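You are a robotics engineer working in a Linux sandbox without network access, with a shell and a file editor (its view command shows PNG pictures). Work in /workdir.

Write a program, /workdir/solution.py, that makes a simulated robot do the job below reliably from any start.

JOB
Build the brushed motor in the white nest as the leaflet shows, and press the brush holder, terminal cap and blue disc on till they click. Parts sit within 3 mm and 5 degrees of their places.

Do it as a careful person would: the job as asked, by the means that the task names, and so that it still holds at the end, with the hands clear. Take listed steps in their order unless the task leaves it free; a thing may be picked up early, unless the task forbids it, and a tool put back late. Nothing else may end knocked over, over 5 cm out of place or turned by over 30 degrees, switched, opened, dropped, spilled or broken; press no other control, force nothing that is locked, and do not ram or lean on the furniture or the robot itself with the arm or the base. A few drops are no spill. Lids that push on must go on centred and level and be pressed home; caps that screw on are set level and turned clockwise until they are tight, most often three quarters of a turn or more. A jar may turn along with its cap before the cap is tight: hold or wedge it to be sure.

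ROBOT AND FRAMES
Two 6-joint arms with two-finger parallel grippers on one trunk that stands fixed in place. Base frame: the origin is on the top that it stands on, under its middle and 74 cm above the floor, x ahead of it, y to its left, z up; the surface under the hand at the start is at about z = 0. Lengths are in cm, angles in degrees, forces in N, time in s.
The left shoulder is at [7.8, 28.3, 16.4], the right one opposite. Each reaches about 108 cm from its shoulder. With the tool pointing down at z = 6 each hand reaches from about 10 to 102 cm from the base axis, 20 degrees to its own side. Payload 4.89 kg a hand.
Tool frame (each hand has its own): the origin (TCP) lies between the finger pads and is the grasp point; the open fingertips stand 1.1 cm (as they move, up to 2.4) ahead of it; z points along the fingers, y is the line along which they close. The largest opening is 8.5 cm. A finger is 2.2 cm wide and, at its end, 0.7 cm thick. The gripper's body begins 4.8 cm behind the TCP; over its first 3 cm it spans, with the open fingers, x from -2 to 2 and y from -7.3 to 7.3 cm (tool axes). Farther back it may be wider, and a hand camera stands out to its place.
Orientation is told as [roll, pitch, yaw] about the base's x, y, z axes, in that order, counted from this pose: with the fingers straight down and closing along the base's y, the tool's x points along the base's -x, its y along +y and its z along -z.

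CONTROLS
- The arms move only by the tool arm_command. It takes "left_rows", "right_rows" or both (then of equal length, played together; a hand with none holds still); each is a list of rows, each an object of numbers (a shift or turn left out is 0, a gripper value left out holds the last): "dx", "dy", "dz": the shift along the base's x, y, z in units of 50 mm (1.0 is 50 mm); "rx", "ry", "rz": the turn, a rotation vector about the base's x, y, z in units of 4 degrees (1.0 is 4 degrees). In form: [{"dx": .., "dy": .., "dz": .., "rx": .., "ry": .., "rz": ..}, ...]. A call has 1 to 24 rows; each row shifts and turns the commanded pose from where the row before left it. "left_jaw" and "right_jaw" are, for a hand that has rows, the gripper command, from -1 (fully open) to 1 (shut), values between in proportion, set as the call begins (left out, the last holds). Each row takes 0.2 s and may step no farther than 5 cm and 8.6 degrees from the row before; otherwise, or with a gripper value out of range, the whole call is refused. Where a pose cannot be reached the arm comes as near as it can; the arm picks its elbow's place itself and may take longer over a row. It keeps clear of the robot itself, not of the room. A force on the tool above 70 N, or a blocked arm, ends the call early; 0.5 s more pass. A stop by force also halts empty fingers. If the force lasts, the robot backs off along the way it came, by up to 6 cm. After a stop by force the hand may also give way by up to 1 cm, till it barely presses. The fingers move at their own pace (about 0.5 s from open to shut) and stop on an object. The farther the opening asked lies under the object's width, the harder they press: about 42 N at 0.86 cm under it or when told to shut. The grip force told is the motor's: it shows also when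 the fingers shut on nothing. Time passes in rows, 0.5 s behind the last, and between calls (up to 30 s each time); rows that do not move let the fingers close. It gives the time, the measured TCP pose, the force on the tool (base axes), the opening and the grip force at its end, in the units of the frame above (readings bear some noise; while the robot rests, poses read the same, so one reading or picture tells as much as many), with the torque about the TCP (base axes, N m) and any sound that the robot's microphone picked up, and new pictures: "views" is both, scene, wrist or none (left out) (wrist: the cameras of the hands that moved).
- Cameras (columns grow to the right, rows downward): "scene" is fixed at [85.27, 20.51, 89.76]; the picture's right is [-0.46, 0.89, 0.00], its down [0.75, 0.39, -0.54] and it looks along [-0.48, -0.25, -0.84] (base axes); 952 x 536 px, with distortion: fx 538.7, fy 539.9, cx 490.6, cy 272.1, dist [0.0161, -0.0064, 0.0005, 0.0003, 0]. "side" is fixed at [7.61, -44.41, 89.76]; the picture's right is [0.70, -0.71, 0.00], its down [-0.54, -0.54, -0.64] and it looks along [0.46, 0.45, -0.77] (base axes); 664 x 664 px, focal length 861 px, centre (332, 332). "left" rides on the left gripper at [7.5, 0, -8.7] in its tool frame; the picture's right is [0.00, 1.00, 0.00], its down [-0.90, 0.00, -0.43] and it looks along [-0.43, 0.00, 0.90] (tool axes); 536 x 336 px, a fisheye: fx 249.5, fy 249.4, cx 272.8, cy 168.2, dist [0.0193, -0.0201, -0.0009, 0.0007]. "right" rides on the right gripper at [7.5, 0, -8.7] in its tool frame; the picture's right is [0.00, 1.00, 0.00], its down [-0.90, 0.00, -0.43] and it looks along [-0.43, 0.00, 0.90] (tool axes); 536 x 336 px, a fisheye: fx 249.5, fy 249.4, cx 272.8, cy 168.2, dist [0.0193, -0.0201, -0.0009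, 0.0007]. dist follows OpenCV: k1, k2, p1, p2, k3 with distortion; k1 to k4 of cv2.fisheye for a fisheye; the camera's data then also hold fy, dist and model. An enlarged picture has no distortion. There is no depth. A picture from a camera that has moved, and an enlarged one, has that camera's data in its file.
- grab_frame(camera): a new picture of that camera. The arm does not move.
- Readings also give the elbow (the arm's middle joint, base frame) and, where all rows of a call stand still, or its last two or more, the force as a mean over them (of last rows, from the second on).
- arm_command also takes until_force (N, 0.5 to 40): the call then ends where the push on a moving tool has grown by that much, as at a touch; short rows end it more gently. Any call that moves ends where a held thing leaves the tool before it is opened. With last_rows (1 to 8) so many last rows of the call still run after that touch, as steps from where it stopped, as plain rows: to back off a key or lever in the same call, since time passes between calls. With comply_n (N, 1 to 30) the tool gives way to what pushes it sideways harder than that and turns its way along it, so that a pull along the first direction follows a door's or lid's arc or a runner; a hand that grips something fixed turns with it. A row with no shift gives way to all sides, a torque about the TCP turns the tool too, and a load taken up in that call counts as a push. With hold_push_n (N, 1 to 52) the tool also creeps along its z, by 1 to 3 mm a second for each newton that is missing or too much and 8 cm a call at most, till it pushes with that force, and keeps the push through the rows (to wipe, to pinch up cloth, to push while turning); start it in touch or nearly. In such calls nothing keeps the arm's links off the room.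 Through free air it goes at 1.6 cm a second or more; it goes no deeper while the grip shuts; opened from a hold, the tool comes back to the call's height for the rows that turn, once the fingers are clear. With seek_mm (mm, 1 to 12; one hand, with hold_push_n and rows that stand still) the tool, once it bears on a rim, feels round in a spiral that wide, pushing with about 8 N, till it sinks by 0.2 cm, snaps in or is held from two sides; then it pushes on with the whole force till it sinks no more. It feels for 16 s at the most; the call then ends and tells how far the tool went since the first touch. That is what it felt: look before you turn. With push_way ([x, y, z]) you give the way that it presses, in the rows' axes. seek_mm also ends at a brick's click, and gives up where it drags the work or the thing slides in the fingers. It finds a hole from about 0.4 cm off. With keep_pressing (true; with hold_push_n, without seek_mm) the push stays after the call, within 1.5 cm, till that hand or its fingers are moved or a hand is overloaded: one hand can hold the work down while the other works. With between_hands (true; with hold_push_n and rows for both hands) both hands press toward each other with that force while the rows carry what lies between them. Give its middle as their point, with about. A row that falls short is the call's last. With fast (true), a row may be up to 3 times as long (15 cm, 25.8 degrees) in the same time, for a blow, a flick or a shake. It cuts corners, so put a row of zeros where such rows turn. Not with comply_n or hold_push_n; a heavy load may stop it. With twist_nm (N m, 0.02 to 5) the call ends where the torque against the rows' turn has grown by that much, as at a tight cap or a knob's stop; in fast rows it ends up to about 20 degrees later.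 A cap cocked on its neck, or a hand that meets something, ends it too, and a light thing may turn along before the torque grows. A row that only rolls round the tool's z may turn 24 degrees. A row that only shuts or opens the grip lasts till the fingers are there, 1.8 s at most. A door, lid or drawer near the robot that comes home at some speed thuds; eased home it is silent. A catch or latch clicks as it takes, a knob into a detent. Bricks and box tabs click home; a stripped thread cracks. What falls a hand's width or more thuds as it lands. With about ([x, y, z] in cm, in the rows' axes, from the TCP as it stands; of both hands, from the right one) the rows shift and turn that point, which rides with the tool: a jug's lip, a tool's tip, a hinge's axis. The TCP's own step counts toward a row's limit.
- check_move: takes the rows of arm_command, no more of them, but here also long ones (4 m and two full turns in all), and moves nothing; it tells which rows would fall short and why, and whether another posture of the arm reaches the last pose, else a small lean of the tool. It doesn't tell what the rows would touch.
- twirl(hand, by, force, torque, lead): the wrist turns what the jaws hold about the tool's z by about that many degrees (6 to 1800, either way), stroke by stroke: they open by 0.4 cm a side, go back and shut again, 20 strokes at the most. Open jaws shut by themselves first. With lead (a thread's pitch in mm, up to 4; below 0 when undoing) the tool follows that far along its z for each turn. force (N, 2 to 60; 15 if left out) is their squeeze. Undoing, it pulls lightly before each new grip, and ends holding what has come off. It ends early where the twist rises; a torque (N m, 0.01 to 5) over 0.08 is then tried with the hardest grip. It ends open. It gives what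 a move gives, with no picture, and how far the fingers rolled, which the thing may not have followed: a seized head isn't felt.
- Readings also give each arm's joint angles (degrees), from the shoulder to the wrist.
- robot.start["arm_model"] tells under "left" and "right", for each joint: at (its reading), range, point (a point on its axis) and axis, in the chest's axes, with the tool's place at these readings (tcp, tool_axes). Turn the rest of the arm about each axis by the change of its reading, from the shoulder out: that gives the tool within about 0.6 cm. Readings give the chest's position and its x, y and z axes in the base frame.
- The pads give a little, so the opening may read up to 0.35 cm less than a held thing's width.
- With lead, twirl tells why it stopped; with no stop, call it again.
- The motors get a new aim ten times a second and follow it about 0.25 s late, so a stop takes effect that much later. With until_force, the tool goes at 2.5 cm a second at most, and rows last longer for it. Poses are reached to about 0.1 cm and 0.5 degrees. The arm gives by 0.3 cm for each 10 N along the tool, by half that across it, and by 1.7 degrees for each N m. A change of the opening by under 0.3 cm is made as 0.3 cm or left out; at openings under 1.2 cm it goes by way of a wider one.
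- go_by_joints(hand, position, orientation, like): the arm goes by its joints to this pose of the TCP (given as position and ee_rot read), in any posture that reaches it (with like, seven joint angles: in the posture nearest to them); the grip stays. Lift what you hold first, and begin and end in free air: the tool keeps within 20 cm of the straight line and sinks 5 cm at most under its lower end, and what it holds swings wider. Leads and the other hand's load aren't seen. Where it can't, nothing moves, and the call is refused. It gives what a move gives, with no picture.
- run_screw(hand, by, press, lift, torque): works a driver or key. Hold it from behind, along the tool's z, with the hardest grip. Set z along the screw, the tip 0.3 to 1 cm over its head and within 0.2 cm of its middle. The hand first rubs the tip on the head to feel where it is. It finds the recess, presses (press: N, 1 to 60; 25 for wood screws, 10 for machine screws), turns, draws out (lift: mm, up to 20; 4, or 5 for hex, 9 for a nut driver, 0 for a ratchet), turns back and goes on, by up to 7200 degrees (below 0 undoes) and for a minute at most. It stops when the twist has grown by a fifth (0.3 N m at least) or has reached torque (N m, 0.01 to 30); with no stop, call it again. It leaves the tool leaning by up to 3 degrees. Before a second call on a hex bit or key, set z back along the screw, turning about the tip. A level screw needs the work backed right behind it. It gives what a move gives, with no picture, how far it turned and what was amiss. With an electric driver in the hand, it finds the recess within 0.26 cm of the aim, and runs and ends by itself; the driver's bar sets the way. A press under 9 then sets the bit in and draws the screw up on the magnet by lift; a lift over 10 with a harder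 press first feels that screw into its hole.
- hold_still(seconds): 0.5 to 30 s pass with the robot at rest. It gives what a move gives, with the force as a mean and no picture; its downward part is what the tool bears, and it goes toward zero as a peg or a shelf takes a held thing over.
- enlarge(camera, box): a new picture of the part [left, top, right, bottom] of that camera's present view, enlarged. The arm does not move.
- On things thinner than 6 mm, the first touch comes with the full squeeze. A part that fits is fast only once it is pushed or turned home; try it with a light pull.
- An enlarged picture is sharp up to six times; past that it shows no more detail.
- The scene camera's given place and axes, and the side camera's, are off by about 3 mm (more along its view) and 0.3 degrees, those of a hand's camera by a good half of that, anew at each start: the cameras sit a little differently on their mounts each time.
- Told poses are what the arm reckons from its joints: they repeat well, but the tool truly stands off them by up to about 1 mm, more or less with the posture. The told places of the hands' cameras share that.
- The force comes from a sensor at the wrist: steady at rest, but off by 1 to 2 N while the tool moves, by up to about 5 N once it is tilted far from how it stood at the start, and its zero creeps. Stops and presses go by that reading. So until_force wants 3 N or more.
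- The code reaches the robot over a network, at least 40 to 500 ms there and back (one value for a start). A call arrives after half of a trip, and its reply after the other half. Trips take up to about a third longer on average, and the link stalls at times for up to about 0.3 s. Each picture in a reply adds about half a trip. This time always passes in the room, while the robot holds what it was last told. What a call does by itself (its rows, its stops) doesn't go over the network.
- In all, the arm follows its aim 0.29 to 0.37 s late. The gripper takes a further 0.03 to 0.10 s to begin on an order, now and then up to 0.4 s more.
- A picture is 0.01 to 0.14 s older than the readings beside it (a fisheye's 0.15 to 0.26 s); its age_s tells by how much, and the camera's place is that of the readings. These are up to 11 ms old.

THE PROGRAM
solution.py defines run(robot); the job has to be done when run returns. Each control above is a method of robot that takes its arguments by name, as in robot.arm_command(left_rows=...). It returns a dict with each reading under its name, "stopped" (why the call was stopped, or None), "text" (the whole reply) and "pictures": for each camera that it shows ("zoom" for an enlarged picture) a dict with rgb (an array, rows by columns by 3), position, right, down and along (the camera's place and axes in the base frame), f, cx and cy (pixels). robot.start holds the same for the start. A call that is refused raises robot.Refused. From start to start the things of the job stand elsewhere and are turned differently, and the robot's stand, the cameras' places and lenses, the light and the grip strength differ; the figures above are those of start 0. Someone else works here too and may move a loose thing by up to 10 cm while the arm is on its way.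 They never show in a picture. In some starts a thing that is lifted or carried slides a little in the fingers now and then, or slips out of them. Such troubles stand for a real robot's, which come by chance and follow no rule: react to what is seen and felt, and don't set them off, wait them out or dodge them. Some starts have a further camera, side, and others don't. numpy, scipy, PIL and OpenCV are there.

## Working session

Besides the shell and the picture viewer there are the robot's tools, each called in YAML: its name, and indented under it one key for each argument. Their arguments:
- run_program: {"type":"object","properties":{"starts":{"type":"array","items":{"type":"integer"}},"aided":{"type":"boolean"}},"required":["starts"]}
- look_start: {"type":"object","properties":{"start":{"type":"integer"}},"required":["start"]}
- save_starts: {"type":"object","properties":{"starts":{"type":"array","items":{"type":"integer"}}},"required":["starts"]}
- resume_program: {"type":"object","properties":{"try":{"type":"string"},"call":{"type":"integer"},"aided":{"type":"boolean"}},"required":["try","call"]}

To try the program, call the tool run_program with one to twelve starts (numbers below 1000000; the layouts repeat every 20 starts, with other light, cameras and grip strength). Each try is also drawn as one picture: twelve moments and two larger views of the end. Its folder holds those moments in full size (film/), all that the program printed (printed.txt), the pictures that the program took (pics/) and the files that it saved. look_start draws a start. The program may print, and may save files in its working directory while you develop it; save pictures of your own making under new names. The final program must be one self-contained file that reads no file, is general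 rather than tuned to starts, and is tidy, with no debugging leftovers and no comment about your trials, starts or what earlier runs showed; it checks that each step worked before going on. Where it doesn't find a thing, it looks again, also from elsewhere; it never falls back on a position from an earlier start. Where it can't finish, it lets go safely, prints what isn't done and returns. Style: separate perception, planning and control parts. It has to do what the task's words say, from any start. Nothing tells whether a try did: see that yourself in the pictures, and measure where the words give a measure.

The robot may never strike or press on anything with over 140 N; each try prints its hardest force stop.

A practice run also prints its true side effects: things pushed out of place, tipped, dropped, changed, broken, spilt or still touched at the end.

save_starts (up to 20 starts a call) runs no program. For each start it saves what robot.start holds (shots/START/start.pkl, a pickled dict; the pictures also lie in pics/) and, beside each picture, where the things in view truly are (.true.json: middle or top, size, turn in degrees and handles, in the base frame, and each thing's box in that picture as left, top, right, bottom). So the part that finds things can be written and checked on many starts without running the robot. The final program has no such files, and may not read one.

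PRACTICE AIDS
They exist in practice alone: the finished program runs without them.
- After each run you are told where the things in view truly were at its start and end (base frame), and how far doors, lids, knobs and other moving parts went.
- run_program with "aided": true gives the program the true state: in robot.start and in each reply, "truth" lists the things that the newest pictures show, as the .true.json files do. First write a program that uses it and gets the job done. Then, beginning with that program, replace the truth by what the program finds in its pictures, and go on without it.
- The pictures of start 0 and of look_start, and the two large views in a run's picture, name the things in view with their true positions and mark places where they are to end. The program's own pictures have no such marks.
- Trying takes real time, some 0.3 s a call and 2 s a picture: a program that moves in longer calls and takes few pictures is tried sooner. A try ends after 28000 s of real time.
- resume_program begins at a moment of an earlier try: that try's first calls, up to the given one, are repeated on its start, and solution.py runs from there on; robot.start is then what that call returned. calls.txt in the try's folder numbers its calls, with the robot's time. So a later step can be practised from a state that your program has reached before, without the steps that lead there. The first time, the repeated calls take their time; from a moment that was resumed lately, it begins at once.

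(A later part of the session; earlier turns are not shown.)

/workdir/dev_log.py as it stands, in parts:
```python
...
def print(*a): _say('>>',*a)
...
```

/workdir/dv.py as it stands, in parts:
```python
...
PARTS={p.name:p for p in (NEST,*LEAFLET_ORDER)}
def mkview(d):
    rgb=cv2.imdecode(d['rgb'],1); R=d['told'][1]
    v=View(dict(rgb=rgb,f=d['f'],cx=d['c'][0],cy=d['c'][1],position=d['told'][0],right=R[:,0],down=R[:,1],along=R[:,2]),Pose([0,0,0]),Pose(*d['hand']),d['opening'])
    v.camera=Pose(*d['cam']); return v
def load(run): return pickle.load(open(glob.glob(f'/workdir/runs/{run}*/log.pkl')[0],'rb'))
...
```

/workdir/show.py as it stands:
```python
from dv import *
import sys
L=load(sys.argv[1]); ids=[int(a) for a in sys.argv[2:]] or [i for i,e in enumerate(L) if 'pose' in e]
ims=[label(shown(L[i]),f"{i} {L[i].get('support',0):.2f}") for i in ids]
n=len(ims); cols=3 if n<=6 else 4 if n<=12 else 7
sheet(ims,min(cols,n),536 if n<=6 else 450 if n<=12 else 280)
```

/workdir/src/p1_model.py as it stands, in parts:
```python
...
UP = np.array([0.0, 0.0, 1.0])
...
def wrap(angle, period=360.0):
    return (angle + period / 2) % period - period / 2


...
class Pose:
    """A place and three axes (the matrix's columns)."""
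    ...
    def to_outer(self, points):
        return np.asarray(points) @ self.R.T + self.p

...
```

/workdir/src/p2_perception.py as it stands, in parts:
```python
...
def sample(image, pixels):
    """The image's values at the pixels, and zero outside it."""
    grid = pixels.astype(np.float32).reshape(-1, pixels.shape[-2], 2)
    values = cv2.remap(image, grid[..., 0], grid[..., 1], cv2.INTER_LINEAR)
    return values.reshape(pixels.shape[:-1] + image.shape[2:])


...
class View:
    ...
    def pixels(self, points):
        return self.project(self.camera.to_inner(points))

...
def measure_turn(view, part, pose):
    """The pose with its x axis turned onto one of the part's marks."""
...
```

```bash
cd /workdir && grep -v "standing\|turn \|wide" runs/016_start2/log.txt | cut -c1-260; echo; grep -v "standing\|wide" runs/016_start3/log.txt | sed -n '/rotor/,$p' | cut -c1-220
```

```text
#4 cal 6 ('[0.05 0.02 0.34]', '[0.04 -0.11 -0.04]', '[17.07 4.97 0.00]', -269.93, 0.02)
   t66 r [20.40 18.91 5.77] yaw 75 o 5.72 F [-0.4 0.2 0.5] {'until_force': 5} 
   t67 r [20.41 18.91 5.80] yaw 75 o 4.2 F [0.1 0.4 0.2]  
OFFSET [-0.25 -0.02 0.00]
#8 held can [-0.06 -0.02 5.78] d [0.01 -0.00 -0.00] rot [0.0 -0.0 0.0] sup 0.92 
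   t74 r [16.83 4.98 10.07] yaw 60 o 4.2 F [1.5 0.3 -0.5] {'until_force': 8} stopped in row 5 (right hand): the force on the tool changed by as much as was asked; the 
   t78 r [17.01 4.95 8.98] yaw 60 o 4.2 F [-0.2 0.1 1.4] {'hold_push_n': 8, 'seek_mm': 5} stopped in row 2 (right hand): it sank and bears again, or is held from two sides; the com
SEEK ['the right tool went since the first touch: [0.14, 0.01, -1.06]', 'stopped in row 2 (right hand): it sank and bears again, or is held from two sides; the commanded pose is now the measured one']
#9 on_motor can [17.08 4.97 3.18] d [0.01 0.00 -0.02] rot [0.0 0.0 0.0] sup 0.93 
   t92 r [10.74 14.86 2.80] yaw 75 o 6.2 F [0.4 -0.3 0.9] {'until_force': 5} 
   t94 r [10.73 14.86 2.81] yaw 75 o 4.64 F [0.5 -0.4 0.4]  
OFFSET [0.24 -0.08 0.00]
#13 held flux sleeve [-0.03 -0.03 2.82] d [-0.02 0.00 0.03] rot [0.0 0.1 -0.0] sup 0.72 
   t101 r [17.27 4.96 12.01] yaw 60 o 4.64 F [0.0 0.3 1.2] {'until_force': 8} stopped in row 4 (right hand): the force on the tool changed by as much as was asked; the 
   t110 r [16.96 5.04 7.17] yaw 60 o 4.64 F [0.3 0.4 0.8] {'hold_push_n': 8, 'seek_mm': 5} stopped in row 2 (right hand): it sank and bears again, or is held from two sides; the com
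SEEK ['the right tool went since the first touch: [-0.29, 0.12, -4.82]', 'stopped in row 2 (right hand): it sank and bears again, or is held from two sides; the commanded pose is now the measured one']
#14 on_motor flux sleeve [17.03 5.02 4.23] d [-0.04 0.05 -0.17] rot [0.0 0.0 0.0] sup 0.92 
>> The magnet ring needs another attempt: it was no longer where it had been.
   t133 r [29.65 23.02 4.74] yaw 30 o 5.32 F [-0.1 0.5 0.4] {'until_force': 5} 
   t134 r [29.65 23.02 4.75] yaw 30 o 3.76 F [0.0 0.4 0.3]  
OFFSET [0.15 0.20 0.00]
#21 held magnet ring [0.01 -0.06 4.75] d [0.00 -0.00 -0.02] rot [0.0 -0.1 0.0] sup 0.84 
   t142 r [17.23 5.26 13.94] yaw 45 o 3.76 F [-0.1 0.8 1.1] {'until_force': 8} stopped in row 4 (right hand): the force on the tool changed by as much as was asked; the 
   t150 r [17.12 4.97 11.50] yaw 45 o 3.76 F [-0.6 0.4 1.0] {'hold_push_n': 8, 'seek_mm': 5} stopped in row 2 (right hand): it sank and bears again, or is held from two sides; the com
SEEK ['the right tool went since the first touch: [-0.1, -0.25, -2.44]', 'stopped in row 2 (right hand): it sank and bears again, or is held from two sides; the commanded pose is now the measured one']
#22 on_motor magnet ring [17.07 5.01 4.23] d [-0.00 0.04 0.03] rot [0.0 0.0 0.0] sup 0.80 
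   t164 r [22.02 -9.01 10.94] yaw 30 o 2.68 F [0.6 0.4 0.4] {'until_force': 5} 
   t165 r [22.02 -9.01 10.95] yaw 30 o 1.2 F [0.5 0.3 0.6]  
OFFSET [0.24 -0.08 0.00]
#26 held rotor [0.00 -0.03 10.27] d [0.00 -0.00 -0.07] rot [-0.0 -0.3 -0.0] sup 0.76 
   t176 r [17.23 4.99 11.87] yaw 61 o 1.2 F [-1.3 0.4 0.8] {'until_force': 8} stopped in row 23 (right hand): the force on the tool changed by as much as was asked; the
#27 on_motor rotor [17.15 4.91 1.51] d [0.08 -0.06 0.01] rot [0.0 0.0 0.0] sup 0.74 
   t189 r [27.63 -1.91 2.76] yaw 37 o 5.68 F [-0.2 0.9 0.1] {'until_force': 5} 
   t191 r [27.63 -1.91 2.79] yaw 37 o 4.2 F [0.0 0.5 0.4]  
OFFSET [-0.09 0.23 0.00]
#31 held brush holder [0.05 -0.05 2.77] d [0.02 0.00 -0.02] rot [-0.0 0.0 0.0] sup 0.90 
   t201 r [16.97 5.28 12.17] yaw -270 o 4.2 F [0.4 0.0 0.2] {'until_force': 8} stopped in row 18 (right hand): the force on the tool changed by as much as was asked; the
   t219 r [17.06 4.87 11.76] yaw -269 o 4.2 F [0.7 6.9 7.8] {'hold_push_n': 8, 'seek_mm': 5} 
SEEK ['the right tool went since the first touch: [0.13, -0.44, -0.41]']
#32 on_motor brush holder [17.06 4.97 8.92] d [-0.01 0.00 0.12] rot [0.0 0.0 0.0] sup 0.88 
   t229 r [17.11 4.94 12.79] yaw -270 o 2.96 F [0.2 -0.7 1.0] {'until_force': 8} stopped in row 5 (right hand): the force on the tool changed by as much as was asked; the 
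   t231 r [17.13 4.95 12.75] yaw -270 o 3.04 F [-1.5 -5.4 20.8] {'hold_push_n': 20} 
   t233 r [17.13 4.95 12.71] yaw -270 o 3.04 F [-0.4 -4.4 29.9] {'hold_push_n': 30} 
   t235 r [17.15 4.91 12.62] yaw -270 o 3.08 F [-1.5 -6.6 40.4] {'hold_push_n': 40}  heard: snap
#33 on_motor brush holder [17.07 4.92 8.81] d [0.00 -0.05 0.01] rot [0.0 0.0 0.0] sup 0.90 
   t251 r [22.64 -19.07 2.62] yaw -46 o 5.76 F [0.4 0.3 0.6] {'until_force': 5} 
   t253 r [22.63 -19.07 2.62] yaw -46 o 4.2 F [0.5 0.1 1.0]  
OFFSET [-0.22 0.12 0.00]
#37 held terminal cap [-0.01 -0.06 2.65] d [-0.04 0.00 0.05] rot [-0.0 -0.3 -0.0] sup 0.93 
   t266 r [16.92 5.10 12.86] yaw 90 o 4.2 F [0.7 -0.3 1.9] {'until_force': 8} stopped in row 15 (right hand): the force on the tool changed by as much as was asked; the
#38 on_motor terminal cap [17.03 4.99 10.20] d [-0.04 0.02 0.10] rot [0.0 0.0 0.0] sup 0.93 
   t274 r [17.05 4.97 13.67] yaw -270 o 1.76 F [-0.3 -0.1 1.2] {'until_force': 8} stopped in row 6 (right hand): the force on the tool changed by as much as was asked; the 
   t276 r [17.07 5.00 13.55] yaw -270 o 1.76 F [-1.9 -4.0 19.0] {'hold_push_n': 20}  heard: snap
#39 on_motor terminal cap [17.05 5.02 10.08] d [-0.02 0.05 -0.02] rot [0.0 0.0 0.0] sup 0.90 
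   t290 r [14.34 -5.08 2.83] yaw 60 o 2.76 F [0.0 0.2 0.3] {'until_force': 5} 
   t291 r [14.34 -5.08 2.84] yaw 60 o 1.16 F [-0.2 -0.3 0.7]  
OFFSET [0.12 -0.22 0.00]
#43 held blue disc [0.03 -0.05 2.85] d [0.02 0.00 -0.02] rot [-0.0 0.2 0.0] sup 0.87 
   t298 r [17.17 4.84 15.75] yaw 55 o 1.16 F [0.2 0.1 1.5] {'until_force': 8} stopped in row 5 (right hand): the force on the tool changed by as much as was asked; the 
   t316 r [17.02 4.36 15.82] yaw 55 o 1.16 F [1.3 2.6 9.2] {'hold_push_n': 8, 'seek_mm': 5} 
SEEK ['the right tool went since the first touch: [-0.19, -0.45, 0.08]']
#44 held blue disc [0.02 -0.06 2.86] d [-0.00 -0.00 0.01] rot [-0.0 -0.1 0.0] sup 0.80 
   t322 r [17.14 4.88 15.60] yaw 54 o 1.16 F [0.3 1.0 0.5] {'until_force': 8} stopped in row 5 (right hand): the force on the tool changed by as much as was asked; the 
   t326 r [16.99 4.89 14.90] yaw 54 o 1.16 F [0.3 1.2 1.8] {'hold_push_n': 8, 'seek_mm': 5} stopped in row 2 (right hand): it sank and bears again, or is held from two sides; the com
SEEK ['the right tool went since the first touch: [-0.13, -0.02, -0.71]', 'stopped in row 2 (right hand): it sank and bears again, or is held from two sides; the commanded pose is now the measured one']
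#45 on_motor blue disc [17.07 4.90 12.04] d [0.00 -0.07 0.14] rot [0.0 0.0 0.0] sup 0.74 
   t330 r [17.09 5.02 17.92] yaw 60 o 0.0 F [-0.2 0.2 -0.4]  
   t333 r [17.10 5.00 15.69] yaw 60 o 0.0 F [0.1 -0.3 1.5] {'until_force': 8} stopped in row 6 (right hand): the force on the tool changed by as much as was asked; the 
   t335 r [17.10 5.05 15.64] yaw 60 o 0.0 F [-1.6 -2.2 20.6] {'hold_push_n': 20} 
   t337 r [17.06 5.06 15.64] yaw 60 o 0.0 F [-1.0 -3.5 29.8] {'hold_push_n': 30} 
   t339 r [17.09 5.06 15.54] yaw 60 o 0.0 F [-2.0 -6.2 40.0] {'hold_push_n': 40}  heard: snap
#46 on_motor blue disc [17.08 4.93 11.92] d [0.01 -0.04 0.02] rot [0.0 0.0 0.0] sup 0.79 
>> The motor is built.
real 1517

>> The rotor needs another attempt: stopped in row 5 (right hand): the held thing left the tool; the commanded pose is now the measured one.
#28 on_motor rotor [36.90 -4.84 1.32] d [-0.12 0.07 -0.18] rot [0.0 0.0 0.0] sup 0.20 
#29 on_motor rotor [36.92 -5.00 1.85] d [-0.10 -0.09 0.35] rot [0.0 0.0 0.0] sup 0.19 
#30 on_motor rotor [36.98 -4.79 1.34] d [-0.03 0.12 -0.16] rot [0.0 0.0 0.0] sup 0.23 
#31 on_motor rotor [36.90 -4.79 1.72] d [-0.11 0.12 0.22] rot [0.0 0.0 0.0] sup 0.21 
   t296 r [42.02 -18.88 10.90] yaw 15 o 2.68 F [0.6 0.0 0.0] {'until_force': 5} 
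   t297 r [42.02 -18.88 10.91] yaw 15 o 1.2 F [0.4 0.2 0.1]  
OFFSET [0.24 -0.08 0.00]
#41 held rotor [0.07 0.05 10.24] d [0.04 -0.01 -0.07] rot [0.0 -0.2 -0.0] sup 0.43 
   t309 r [37.31 -4.98 11.82] yaw 30 o 1.2 F [-0.4 0.6 0.0] {'until_force': 8} stopped in row 23 (right hand): the force on the tool changed by as much as was asked; the
#42 on_motor rotor [37.01 -5.03 1.67] d [-0.01 -0.12 0.17] rot [0.0 0.0 0.0] sup 0.62 
   turn 3.4
   turn 3.3
   t323 r [47.77 -10.05 2.78] yaw 19 o 5.76 F [0.1 0.3 0.1] {'until_force': 5} 
   t324 r [47.78 -10.05 2.79] yaw 19 o 4.16 F [0.2 -0.1 0.3]  
   turn 3.6
OFFSET [-0.09 0.23 0.00]
#46 held brush holder [0.04 0.04 2.73] d [0.03 0.00 -0.05] rot [-0.0 0.1 0.0] sup 0.86 
   t336 r [37.09 -4.62 12.29] yaw -255 o 4.16 F [0.3 0.0 0.4] {'until_force': 8} stopped in row 18 (right hand): the force on the tool changed by as much as was asked; the
   t346 r [37.07 -4.94 11.72] yaw -255 o 4.16 F [-0.1 0.5 1.2] {'hold_push_n': 8, 'seek_mm': 5} stopped in row 2 (right hand): it sank and bears again, or is held from two sides; the com
SEEK ['the right tool went since the first touch: [0.01, -0.28, -0.54]', 'stopped in row 2 (right hand): it sank and bears again, or is held from two sides; the commanded pose is now the measured one']
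#47 on_motor brush holder [37.08 -4.93 9.02] d [0.06 -0.02 0.22] rot [0.0 0.0 0.0] sup 0.91 
   t356 r [37.08 -4.95 12.82] yaw -270 o 3.04 F [0.2 -0.2 0.8] {'until_force': 8} stopped in row 7 (right hand): the force on the tool changed by as much as was asked; the 
   t358 r [37.09 -4.93 12.70] yaw -270 o 2.8 F [-3.7 -3.2 19.0] {'hold_push_n': 20}  heard: snap
   t359 r [37.09 -4.93 12.70] yaw 90 o 3.04 F [-0.1 0.0 1.0]  stopped in row 2 (right hand): the held thing left the tool; the commanded pose is now the
#48 on_motor brush holder [37.05 -4.98 8.90] d [0.03 -0.07 0.10] rot [0.0 0.0 0.0] sup 0.92 
   turn 17.0
   turn 17.3
   t373 r [38.23 9.35 2.55] yaw 17 o 5.72 F [0.3 0.2 0.0] {'until_force': 5} 
   t374 r [38.25 9.25 2.54] yaw 17 o 4.2 F [0.5 0.6 -0.3]  
   turn 17.3
OFFSET [-0.22 0.12 0.00]
#52 held terminal cap [0.01 0.04 2.56] d [-0.02 0.00 0.02] rot [-0.0 -0.2 -0.0] sup 0.90 
   t385 r [36.86 -4.80 12.87] yaw 90 o 4.2 F [1.0 0.2 0.8] {'until_force': 8} stopped in row 15 (right hand): the force on the tool changed by as much as was asked; the
#53 on_motor terminal cap [37.02 -4.92 10.25] d [0.00 -0.01 0.15] rot [0.0 0.0 0.0] sup 0.96 
   t394 r [37.02 -4.95 13.69] yaw -270 o 1.76 F [0.5 0.1 0.2] {'until_force': 8} stopped in row 6 (right hand): the force on the tool changed by as much as was asked; the 
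   t396 r [37.05 -4.92 13.66] yaw -270 o 1.8 F [-1.3 -1.6 19.5] {'hold_push_n': 20} 
   t398 r [37.05 -4.96 13.58] yaw -270 o 1.84 F [-2.7 -3.6 30.1] {'hold_push_n': 30}  heard: snap
#54 on_motor terminal cap [37.04 -4.94 10.17] d [0.02 -0.03 0.07] rot [0.0 0.0 0.0] sup 0.92 
   turn -263.2
   turn -263.2
   t413 r [35.60 -28.09 2.90] yaw 15 o 2.68 F [0.3 0.5 -0.1] {'until_force': 5} 
   t415 r [35.60 -28.09 2.90] yaw 15 o 1.16 F [0.5 0.3 0.1]  
   turn -263.0
OFFSET [0.12 -0.22 0.00]
#58 held blue disc [0.01 0.04 2.85] d [0.02 0.00 -0.03] rot [-0.0 0.2 0.0] sup 0.87 
   t423 r [37.16 -5.06 15.71] yaw 44 o 1.2 F [0.4 0.5 0.6] {'until_force': 8} stopped in row 5 (right hand): the force on the tool changed by as much as was asked; the 
   t429 r [37.00 -5.10 14.92] yaw 44 o 1.2 F [0.7 0.3 1.1] {'hold_push_n': 8, 'seek_mm': 5} stopped in row 2 (right hand): it sank and bears again, or is held from two sides; the com
SEEK ['the right tool went since the first touch: [-0.2, 0.0, -0.78]', 'stopped in row 2 (right hand): it sank and bears again, or is held from two sides; the commanded pose is now the measured one']
#59 on_motor blue disc [37.02 -5.02 12.10] d [0.00 -0.11 0.20] rot [0.0 0.0 0.0] sup 0.73 
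   t434 r [37.05 -4.89 17.96] yaw 30 o 0.0 F [0.6 0.3 -0.7]  
   t437 r [37.04 -4.91 15.75] yaw 30 o 0.0 F [0.4 0.3 1.4] {'until_force': 8} stopped in row 6 (right hand): the force on the tool changed by as much as was asked; the 
   t439 r [37.06 -4.82 15.58] yaw 30 o 0.0 F [-3.3 -1.4 20.2] {'hold_push_n': 20}  heard: snap
#60 on_motor blue disc [37.00 -5.00 11.99] d [-0.01 -0.08 0.09] rot [0.0 0.0 0.0] sup 0.78 
>> The motor is built.
real 1519
```

```bash
cd /workdir && cat > t4.py <<'P'
from dv import *
import sys
for run in sys.argv[1:]:
    L=load(run); print(run)
    for i,e in enumerate(L):
        if e.get('part') in ('brush holder','terminal cap','blue disc') and e['kind']!='measure_standing':
            v=mkview(e['view']); part=PARTS[e['part']]; p=Pose(*e['pose'])
            if e['kind']=='measure_held': p=v.hand@p
            r=measure_turn(v,part,p); print(i,e['kind'],part.name,round(wrap(p.yaw,360/part.marks[-1]),1),r and round(wrap(r.yaw,360/part.marks[-1]),1),'hand',round(v.hand.yaw))
P
python3 t4.py 016_start2 016_start3 013_start0 013_start1 013_start2; sed -n '/magnet ring/,/#41/p' runs/016_start3/log.txt | cut -c1-200 | tail -32; python3 show.py 016_start3 46 47 48 52 53 54
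```

```text
016_start2
31 measure_held brush holder -89.7 -89.6 hand -270
32 measure_on_motor brush holder -89.9 -80.1 hand -269
33 measure_on_motor brush holder -89.9 -80.3 hand -270
37 measure_held terminal cap 90.0 -89.8 hand 90
38 measure_on_motor terminal cap -89.9 -88.4 hand 90
39 measure_on_motor terminal cap -89.9 -88.4 hand -270
43 measure_held blue disc 0.2 0.4 hand 55
44 measure_held blue disc 0.2 0.4 hand 55
45 measure_on_motor blue disc 0.1 5.3 hand 55
46 measure_on_motor blue disc 0.1 5.8 hand 60
016_start3
46 measure_held brush holder -90.0 -89.9 hand -255
47 measure_on_motor brush holder -89.9 87.8 hand -255
48 measure_on_motor brush holder -89.9 None hand 90
52 measure_held terminal cap -89.9 -89.8 hand 90
53 measure_on_motor terminal cap -89.9 -80.7 hand 90
54 measure_on_motor terminal cap -89.9 -80.6 hand -270
58 measure_held blue disc 0.0 -0.1 hand 44
59 measure_on_motor blue disc 0.1 0.1 hand 44
60 measure_on_motor blue disc 0.1 0.1 hand 30
013_start0
32 measure_held brush holder 89.8 89.7 hand -270
33 measure_on_motor brush holder -90.0 -84.4 hand -270
37 measure_held terminal cap -90.0 89.9 hand -270
38 measure_on_motor terminal cap -90.0 -89.7 hand -269
42 measure_held blue disc 0.0 0.6 hand 11
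43 measure_on_motor blue disc 0.0 -2.5 hand 11
013_start1
30 measure_held brush holder -89.9 89.9 hand 89
31 measure_on_motor brush holder 89.9 None hand 89
35 measure_held terminal cap 89.7 89.6 hand 90
36 measure_on_motor terminal cap 89.9 89.7 hand 89
40 measure_held blue disc -0.0 -0.1 hand 70
41 measure_on_motor blue disc -0.1 -2.6 hand 70
42 measure_on_motor blue disc -0.1 -1.5 hand 70
013_start2
28 measure_held brush holder -90.0 -89.9 hand -270
29 measure_on_motor brush holder 90.0 None hand -270
33 measure_held terminal cap 89.9 89.9 hand 90
34 measure_on_motor terminal cap 90.0 -89.5 hand -270
38 measure_held blue disc -0.0 0.2 hand 54
39 measure_on_motor blue disc -0.0 0.8 hand 54
#21 standing magnet ring [26.51 -5.18 0.00] d [-0.02 0.02 0.00] rot [0.0 0.0 -0.0] sup 0.75 like 0.96
OFFSET [0.15 0.20 0.00]
#22 held magnet ring [0.03 0.03 4.76] d [0.01 0.00 -0.04] rot [-0.0 -0.2 -0.0] sup 0.85 
   t222 r [37.28 -4.63 14.00] yaw 30 o 3.76 F [0.6 0.4 0.6] {'until_force': 8} stopped in row 4 (right hand): the force on the tool changed by as much as was asked; the 
   t228 r [37.02 -4.84 11.56] yaw 30 o 3.76 F [-0.1 -0.7 0.9] {'hold_push_n': 8, 'seek_mm': 5} stopped in row 2 (right hand): it sank and bears again, or is held from two sides; the com
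SEEK ['the right tool went since the first touch: [-0.23, -0.18, -2.46]', 'stopped in row 2 (right hand): it sank and bears again, or is held from two sides; the commanded pose is now the measured one
#23 on_motor magnet ring [36.92 -4.91 4.31] d [-0.10 0.00 0.11] rot [0.0 0.0 0.0] sup 0.75 
#24 standing rotor [42.02 -18.94 0.60] d [0.07 -0.16 0.00] rot [0.0 0.0 -0.0] sup 0.71 like 0.98
#25 standing rotor [42.00 -18.95 0.60] d [-0.01 -0.01 0.00] rot [0.0 0.0 -0.0] sup 0.68 like 0.98
   t244 r [42.03 -18.93 10.86] yaw 15 o 2.68 F [0.5 0.2 -0.2] {'until_force': 5} 
   t245 r [42.02 -18.93 10.86] yaw 15 o 1.2 F [0.5 0.5 0.1]  
#26 standing rotor [41.97 -18.83 0.60] d [-0.03 0.12 0.00] rot [0.0 0.0 0.0] sup 0.40 like 0.97
   t247 r [41.99 -18.92 20.37] yaw 15 o 0.0 F [0.7 0.1 -0.3]  stopped in row 5 (right hand): the held thing left the tool; the commanded pose is now the
>> The rotor needs another attempt: stopped in row 5 (right hand): the held thing left the tool; the commanded pose is now the measured one.
#27 wide [42 -19 20]
#28 on_motor rotor [36.90 -4.84 1.32] d [-0.12 0.07 -0.18] rot [0.0 0.0 0.0] sup 0.20 
#29 on_motor rotor [36.92 -5.00 1.85] d [-0.10 -0.09 0.35] rot [0.0 0.0 0.0] sup 0.19 
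#30 on_motor rotor [36.98 -4.79 1.34] d [-0.03 0.12 -0.16] rot [0.0 0.0 0.0] sup 0.23 
#31 on_motor rotor [36.90 -4.79 1.72] d [-0.11 0.12 0.22] rot [0.0 0.0 0.0] sup 0.21 
#32 wide [42 -18 34]
#33 wide [42 18 34]
#34 wide [22 20 34]
#35 wide [24 -14 34]
#36 wide [32 0 34]
#37 wide [40 -36 34]
#38 standing rotor [41.99 -18.94 0.60] d [0.11 0.02 0.00] rot [0.0 0.0 0.0] sup 0.71 like 0.98
#39 standing rotor [41.99 -18.92 0.60] d [-0.00 0.01 0.00] rot [0.0 0.0 -0.0] sup 0.72 like 0.98
   t296 r [42.02 -18.88 10.90] yaw 15 o 2.68 F [0.6 0.0 0.0] {'until_force': 5} 
   t297 r [42.02 -18.88 10.91] yaw 15 o 1.2 F [0.4 0.2 0.1]  
#40 standing rotor [42.01 -18.79 0.60] d [0.01 0.13 0.00] rot [0.0 0.0 -0.0] sup 0.36 like 0.97
OFFSET [0.24 -0.08 0.00]
#41 held rotor [0.07 0.05 10.24] d [0.04 -0.01 -0.07] rot [0.0 -0.2 -0.0] sup 0.43 
```

View /workdir/pics/m.png

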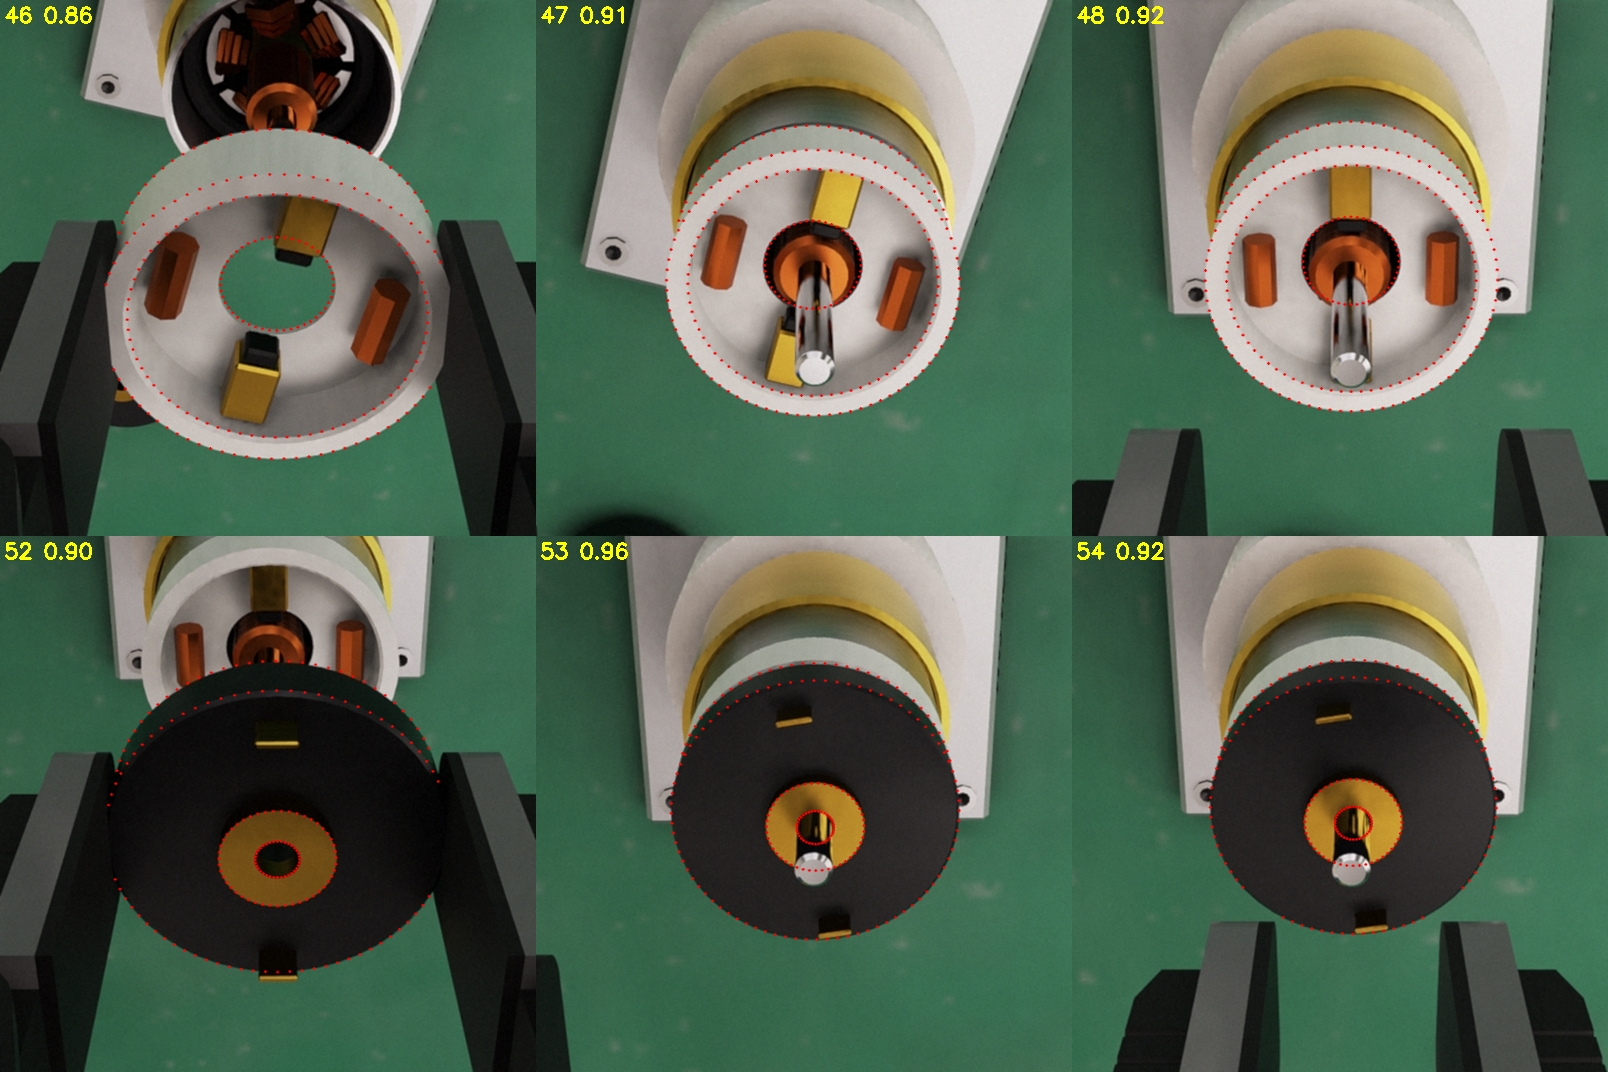

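```bash
cd /workdir && python3 show.py 016_start3 25 26 27 40 41 42
```

```text
(no output)
```

View /workdir/pics/m.png

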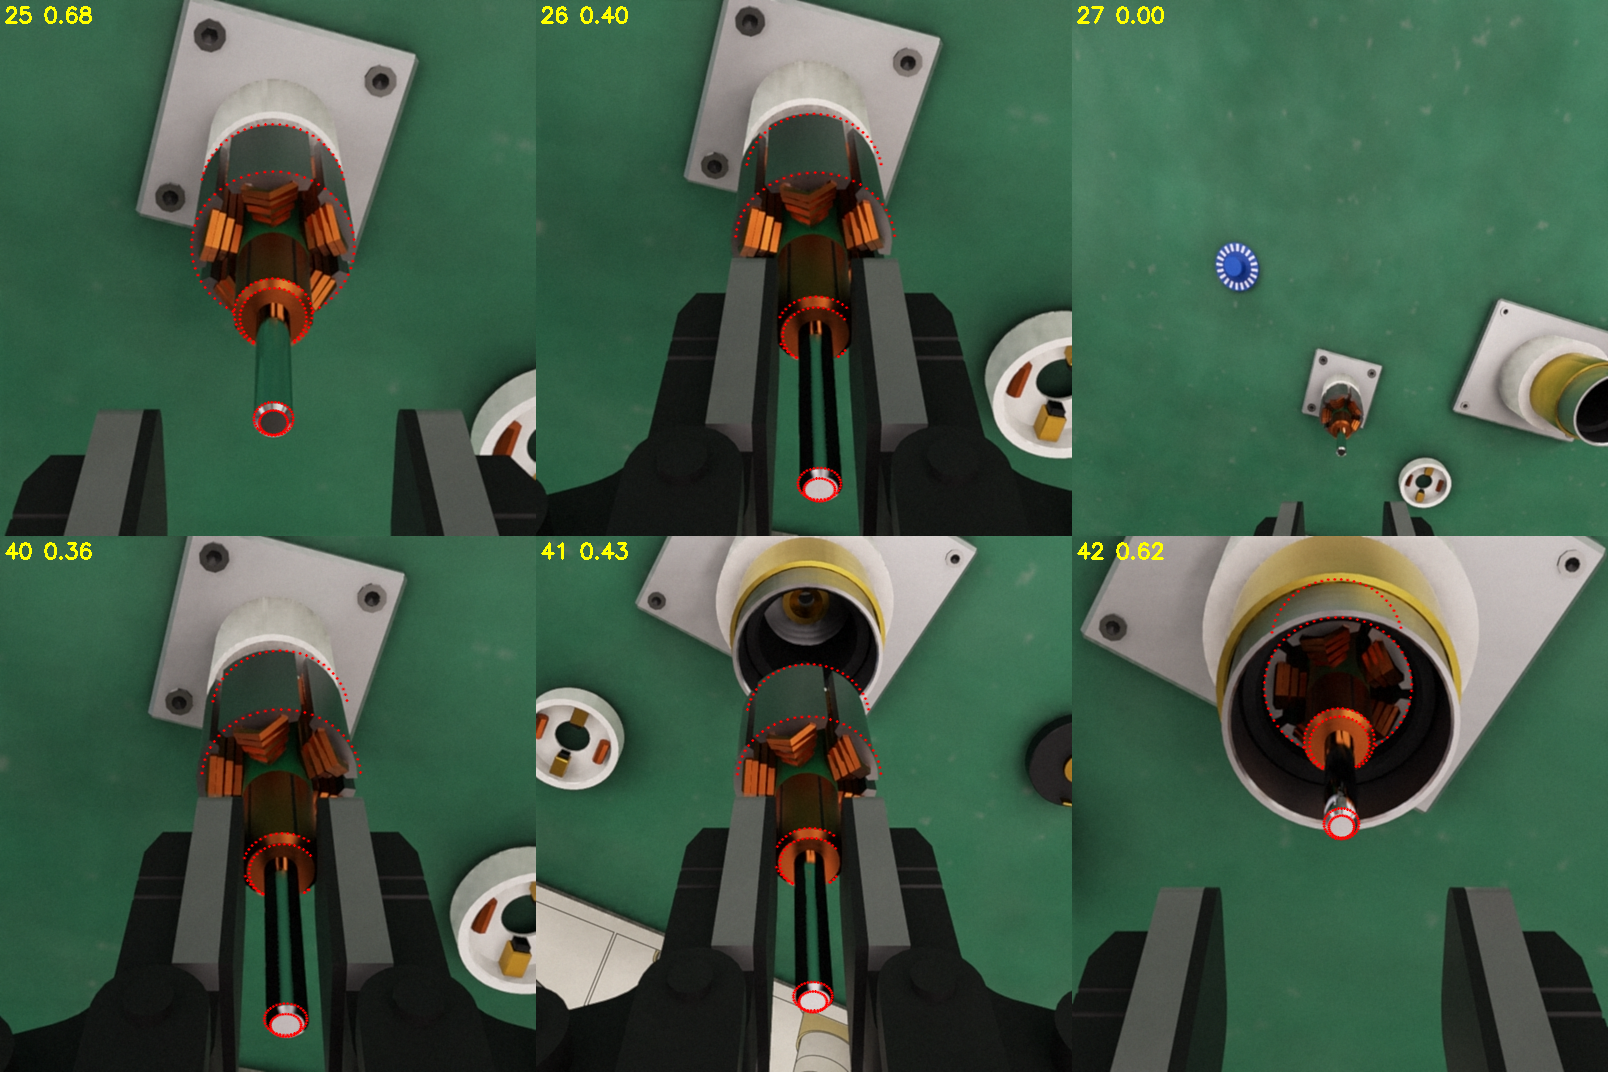

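```bash
cd /workdir && cat > t5.py <<'P'
from dv import *
import sys
for run in ('016_start2','016_start3','013_start0','013_start1'):
    L=load(run)
    for i,e in enumerate(L):
        if e.get('part')=='brush holder':
            v=mkview(e['view']); p=Pose(*e['pose'])
            if e['kind']=='measure_held': p=v.hand@p
            logs=np.log(cv2.GaussianBlur(v.rgb.astype(np.float32),(0,0),.7)+4); red=logs[...,0]-logs[...,1]; blue=logs[...,2]-logs[...,1]
            pts=np.linspace(1.1,1.5,9)[:,None,None]*np.array([*map(heading,range(360))])+UP
            uv=v.pixels(p.to_outer(pts)); r=sample(red,uv); b=sample(blue,uv); m=b<-.35
            print(run,i,np.histogram(r[m],np.arange(-.1,1.5,.1))[0])
P
python3 t5.py
```

```text
016_start2 28 [  0   0  10  38 443   2  32  57  88 466  21   0   0   0   0]
016_start2 29 [  0   0   5  63 427   2  10  80 229 429   5   0   0   0   0]
016_start2 30 [  0   0   9  52 435   6   6  70 196 462  41   2   0   0   0]
016_start2 31 [  0   0   7 104 383   3  28  85 288 342  28   1   2   0   0]
016_start2 32 [  0   0   8  45 226   0   7  70 291 339  19   0   0   0   0]
016_start2 33 [  0   0   7  52 233   1  12  84 309 305  16   0   0   0   0]
016_start3 43 [  0   0   6  26 458   1  25  62  92 478   0   0   0   0   0]
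016_start3 44 [  0   0   1  65 443   1  32  20 148 534   6   0   0   0   0]
016_start3 45 [  0   0   5  81 429   2  13  22 107 586  19   1   0   0   0]
016_start3 46 [  0   0  42  66 409   3  19  21 109 588  16   0   0   0   0]
016_start3 47 [  0   0 268 124   7   1  12  71 210 387  27   4   0   0   0]
016_start3 48 [  0   0   1  18 227   0  17  50 342 315   0   0   0   0   0]
013_start0 29 [  0   1  18 120 363  26  53  70 189 364   4   0   0   0   0]
013_start0 30 [  0   0  14 193 301  11  17  74 276 386   3   0   0   0   0]
013_start0 31 [  0   0  17 175 318  11  15  80 325 336  17   3   0   0   0]
013_start0 32 [  0   1  23 137 350  21  28 148 404 174   9   0   0   0   0]
013_start0 33 [  0   1  25  33 218  18  24  83 426 191   5   0   0   0   0]
013_start1 27 [  0   0   9 535  45   5  19  13 190 382  18   0   0   0   0]
013_start1 28 [  0   0 251 213  33   3  18  68 352 289  30   0   0   0   0]
013_start1 29 [  0   0   4 209 287   6  17  84 415 237  22   0   0   0   0]
013_start1 30 [  0   0   8  58 429   9  29  76 324 306  24   9   0   0   0]
013_start1 31 [  0   0   3  20 225   4  23  55 316 336   0   0   0   0   0]
```

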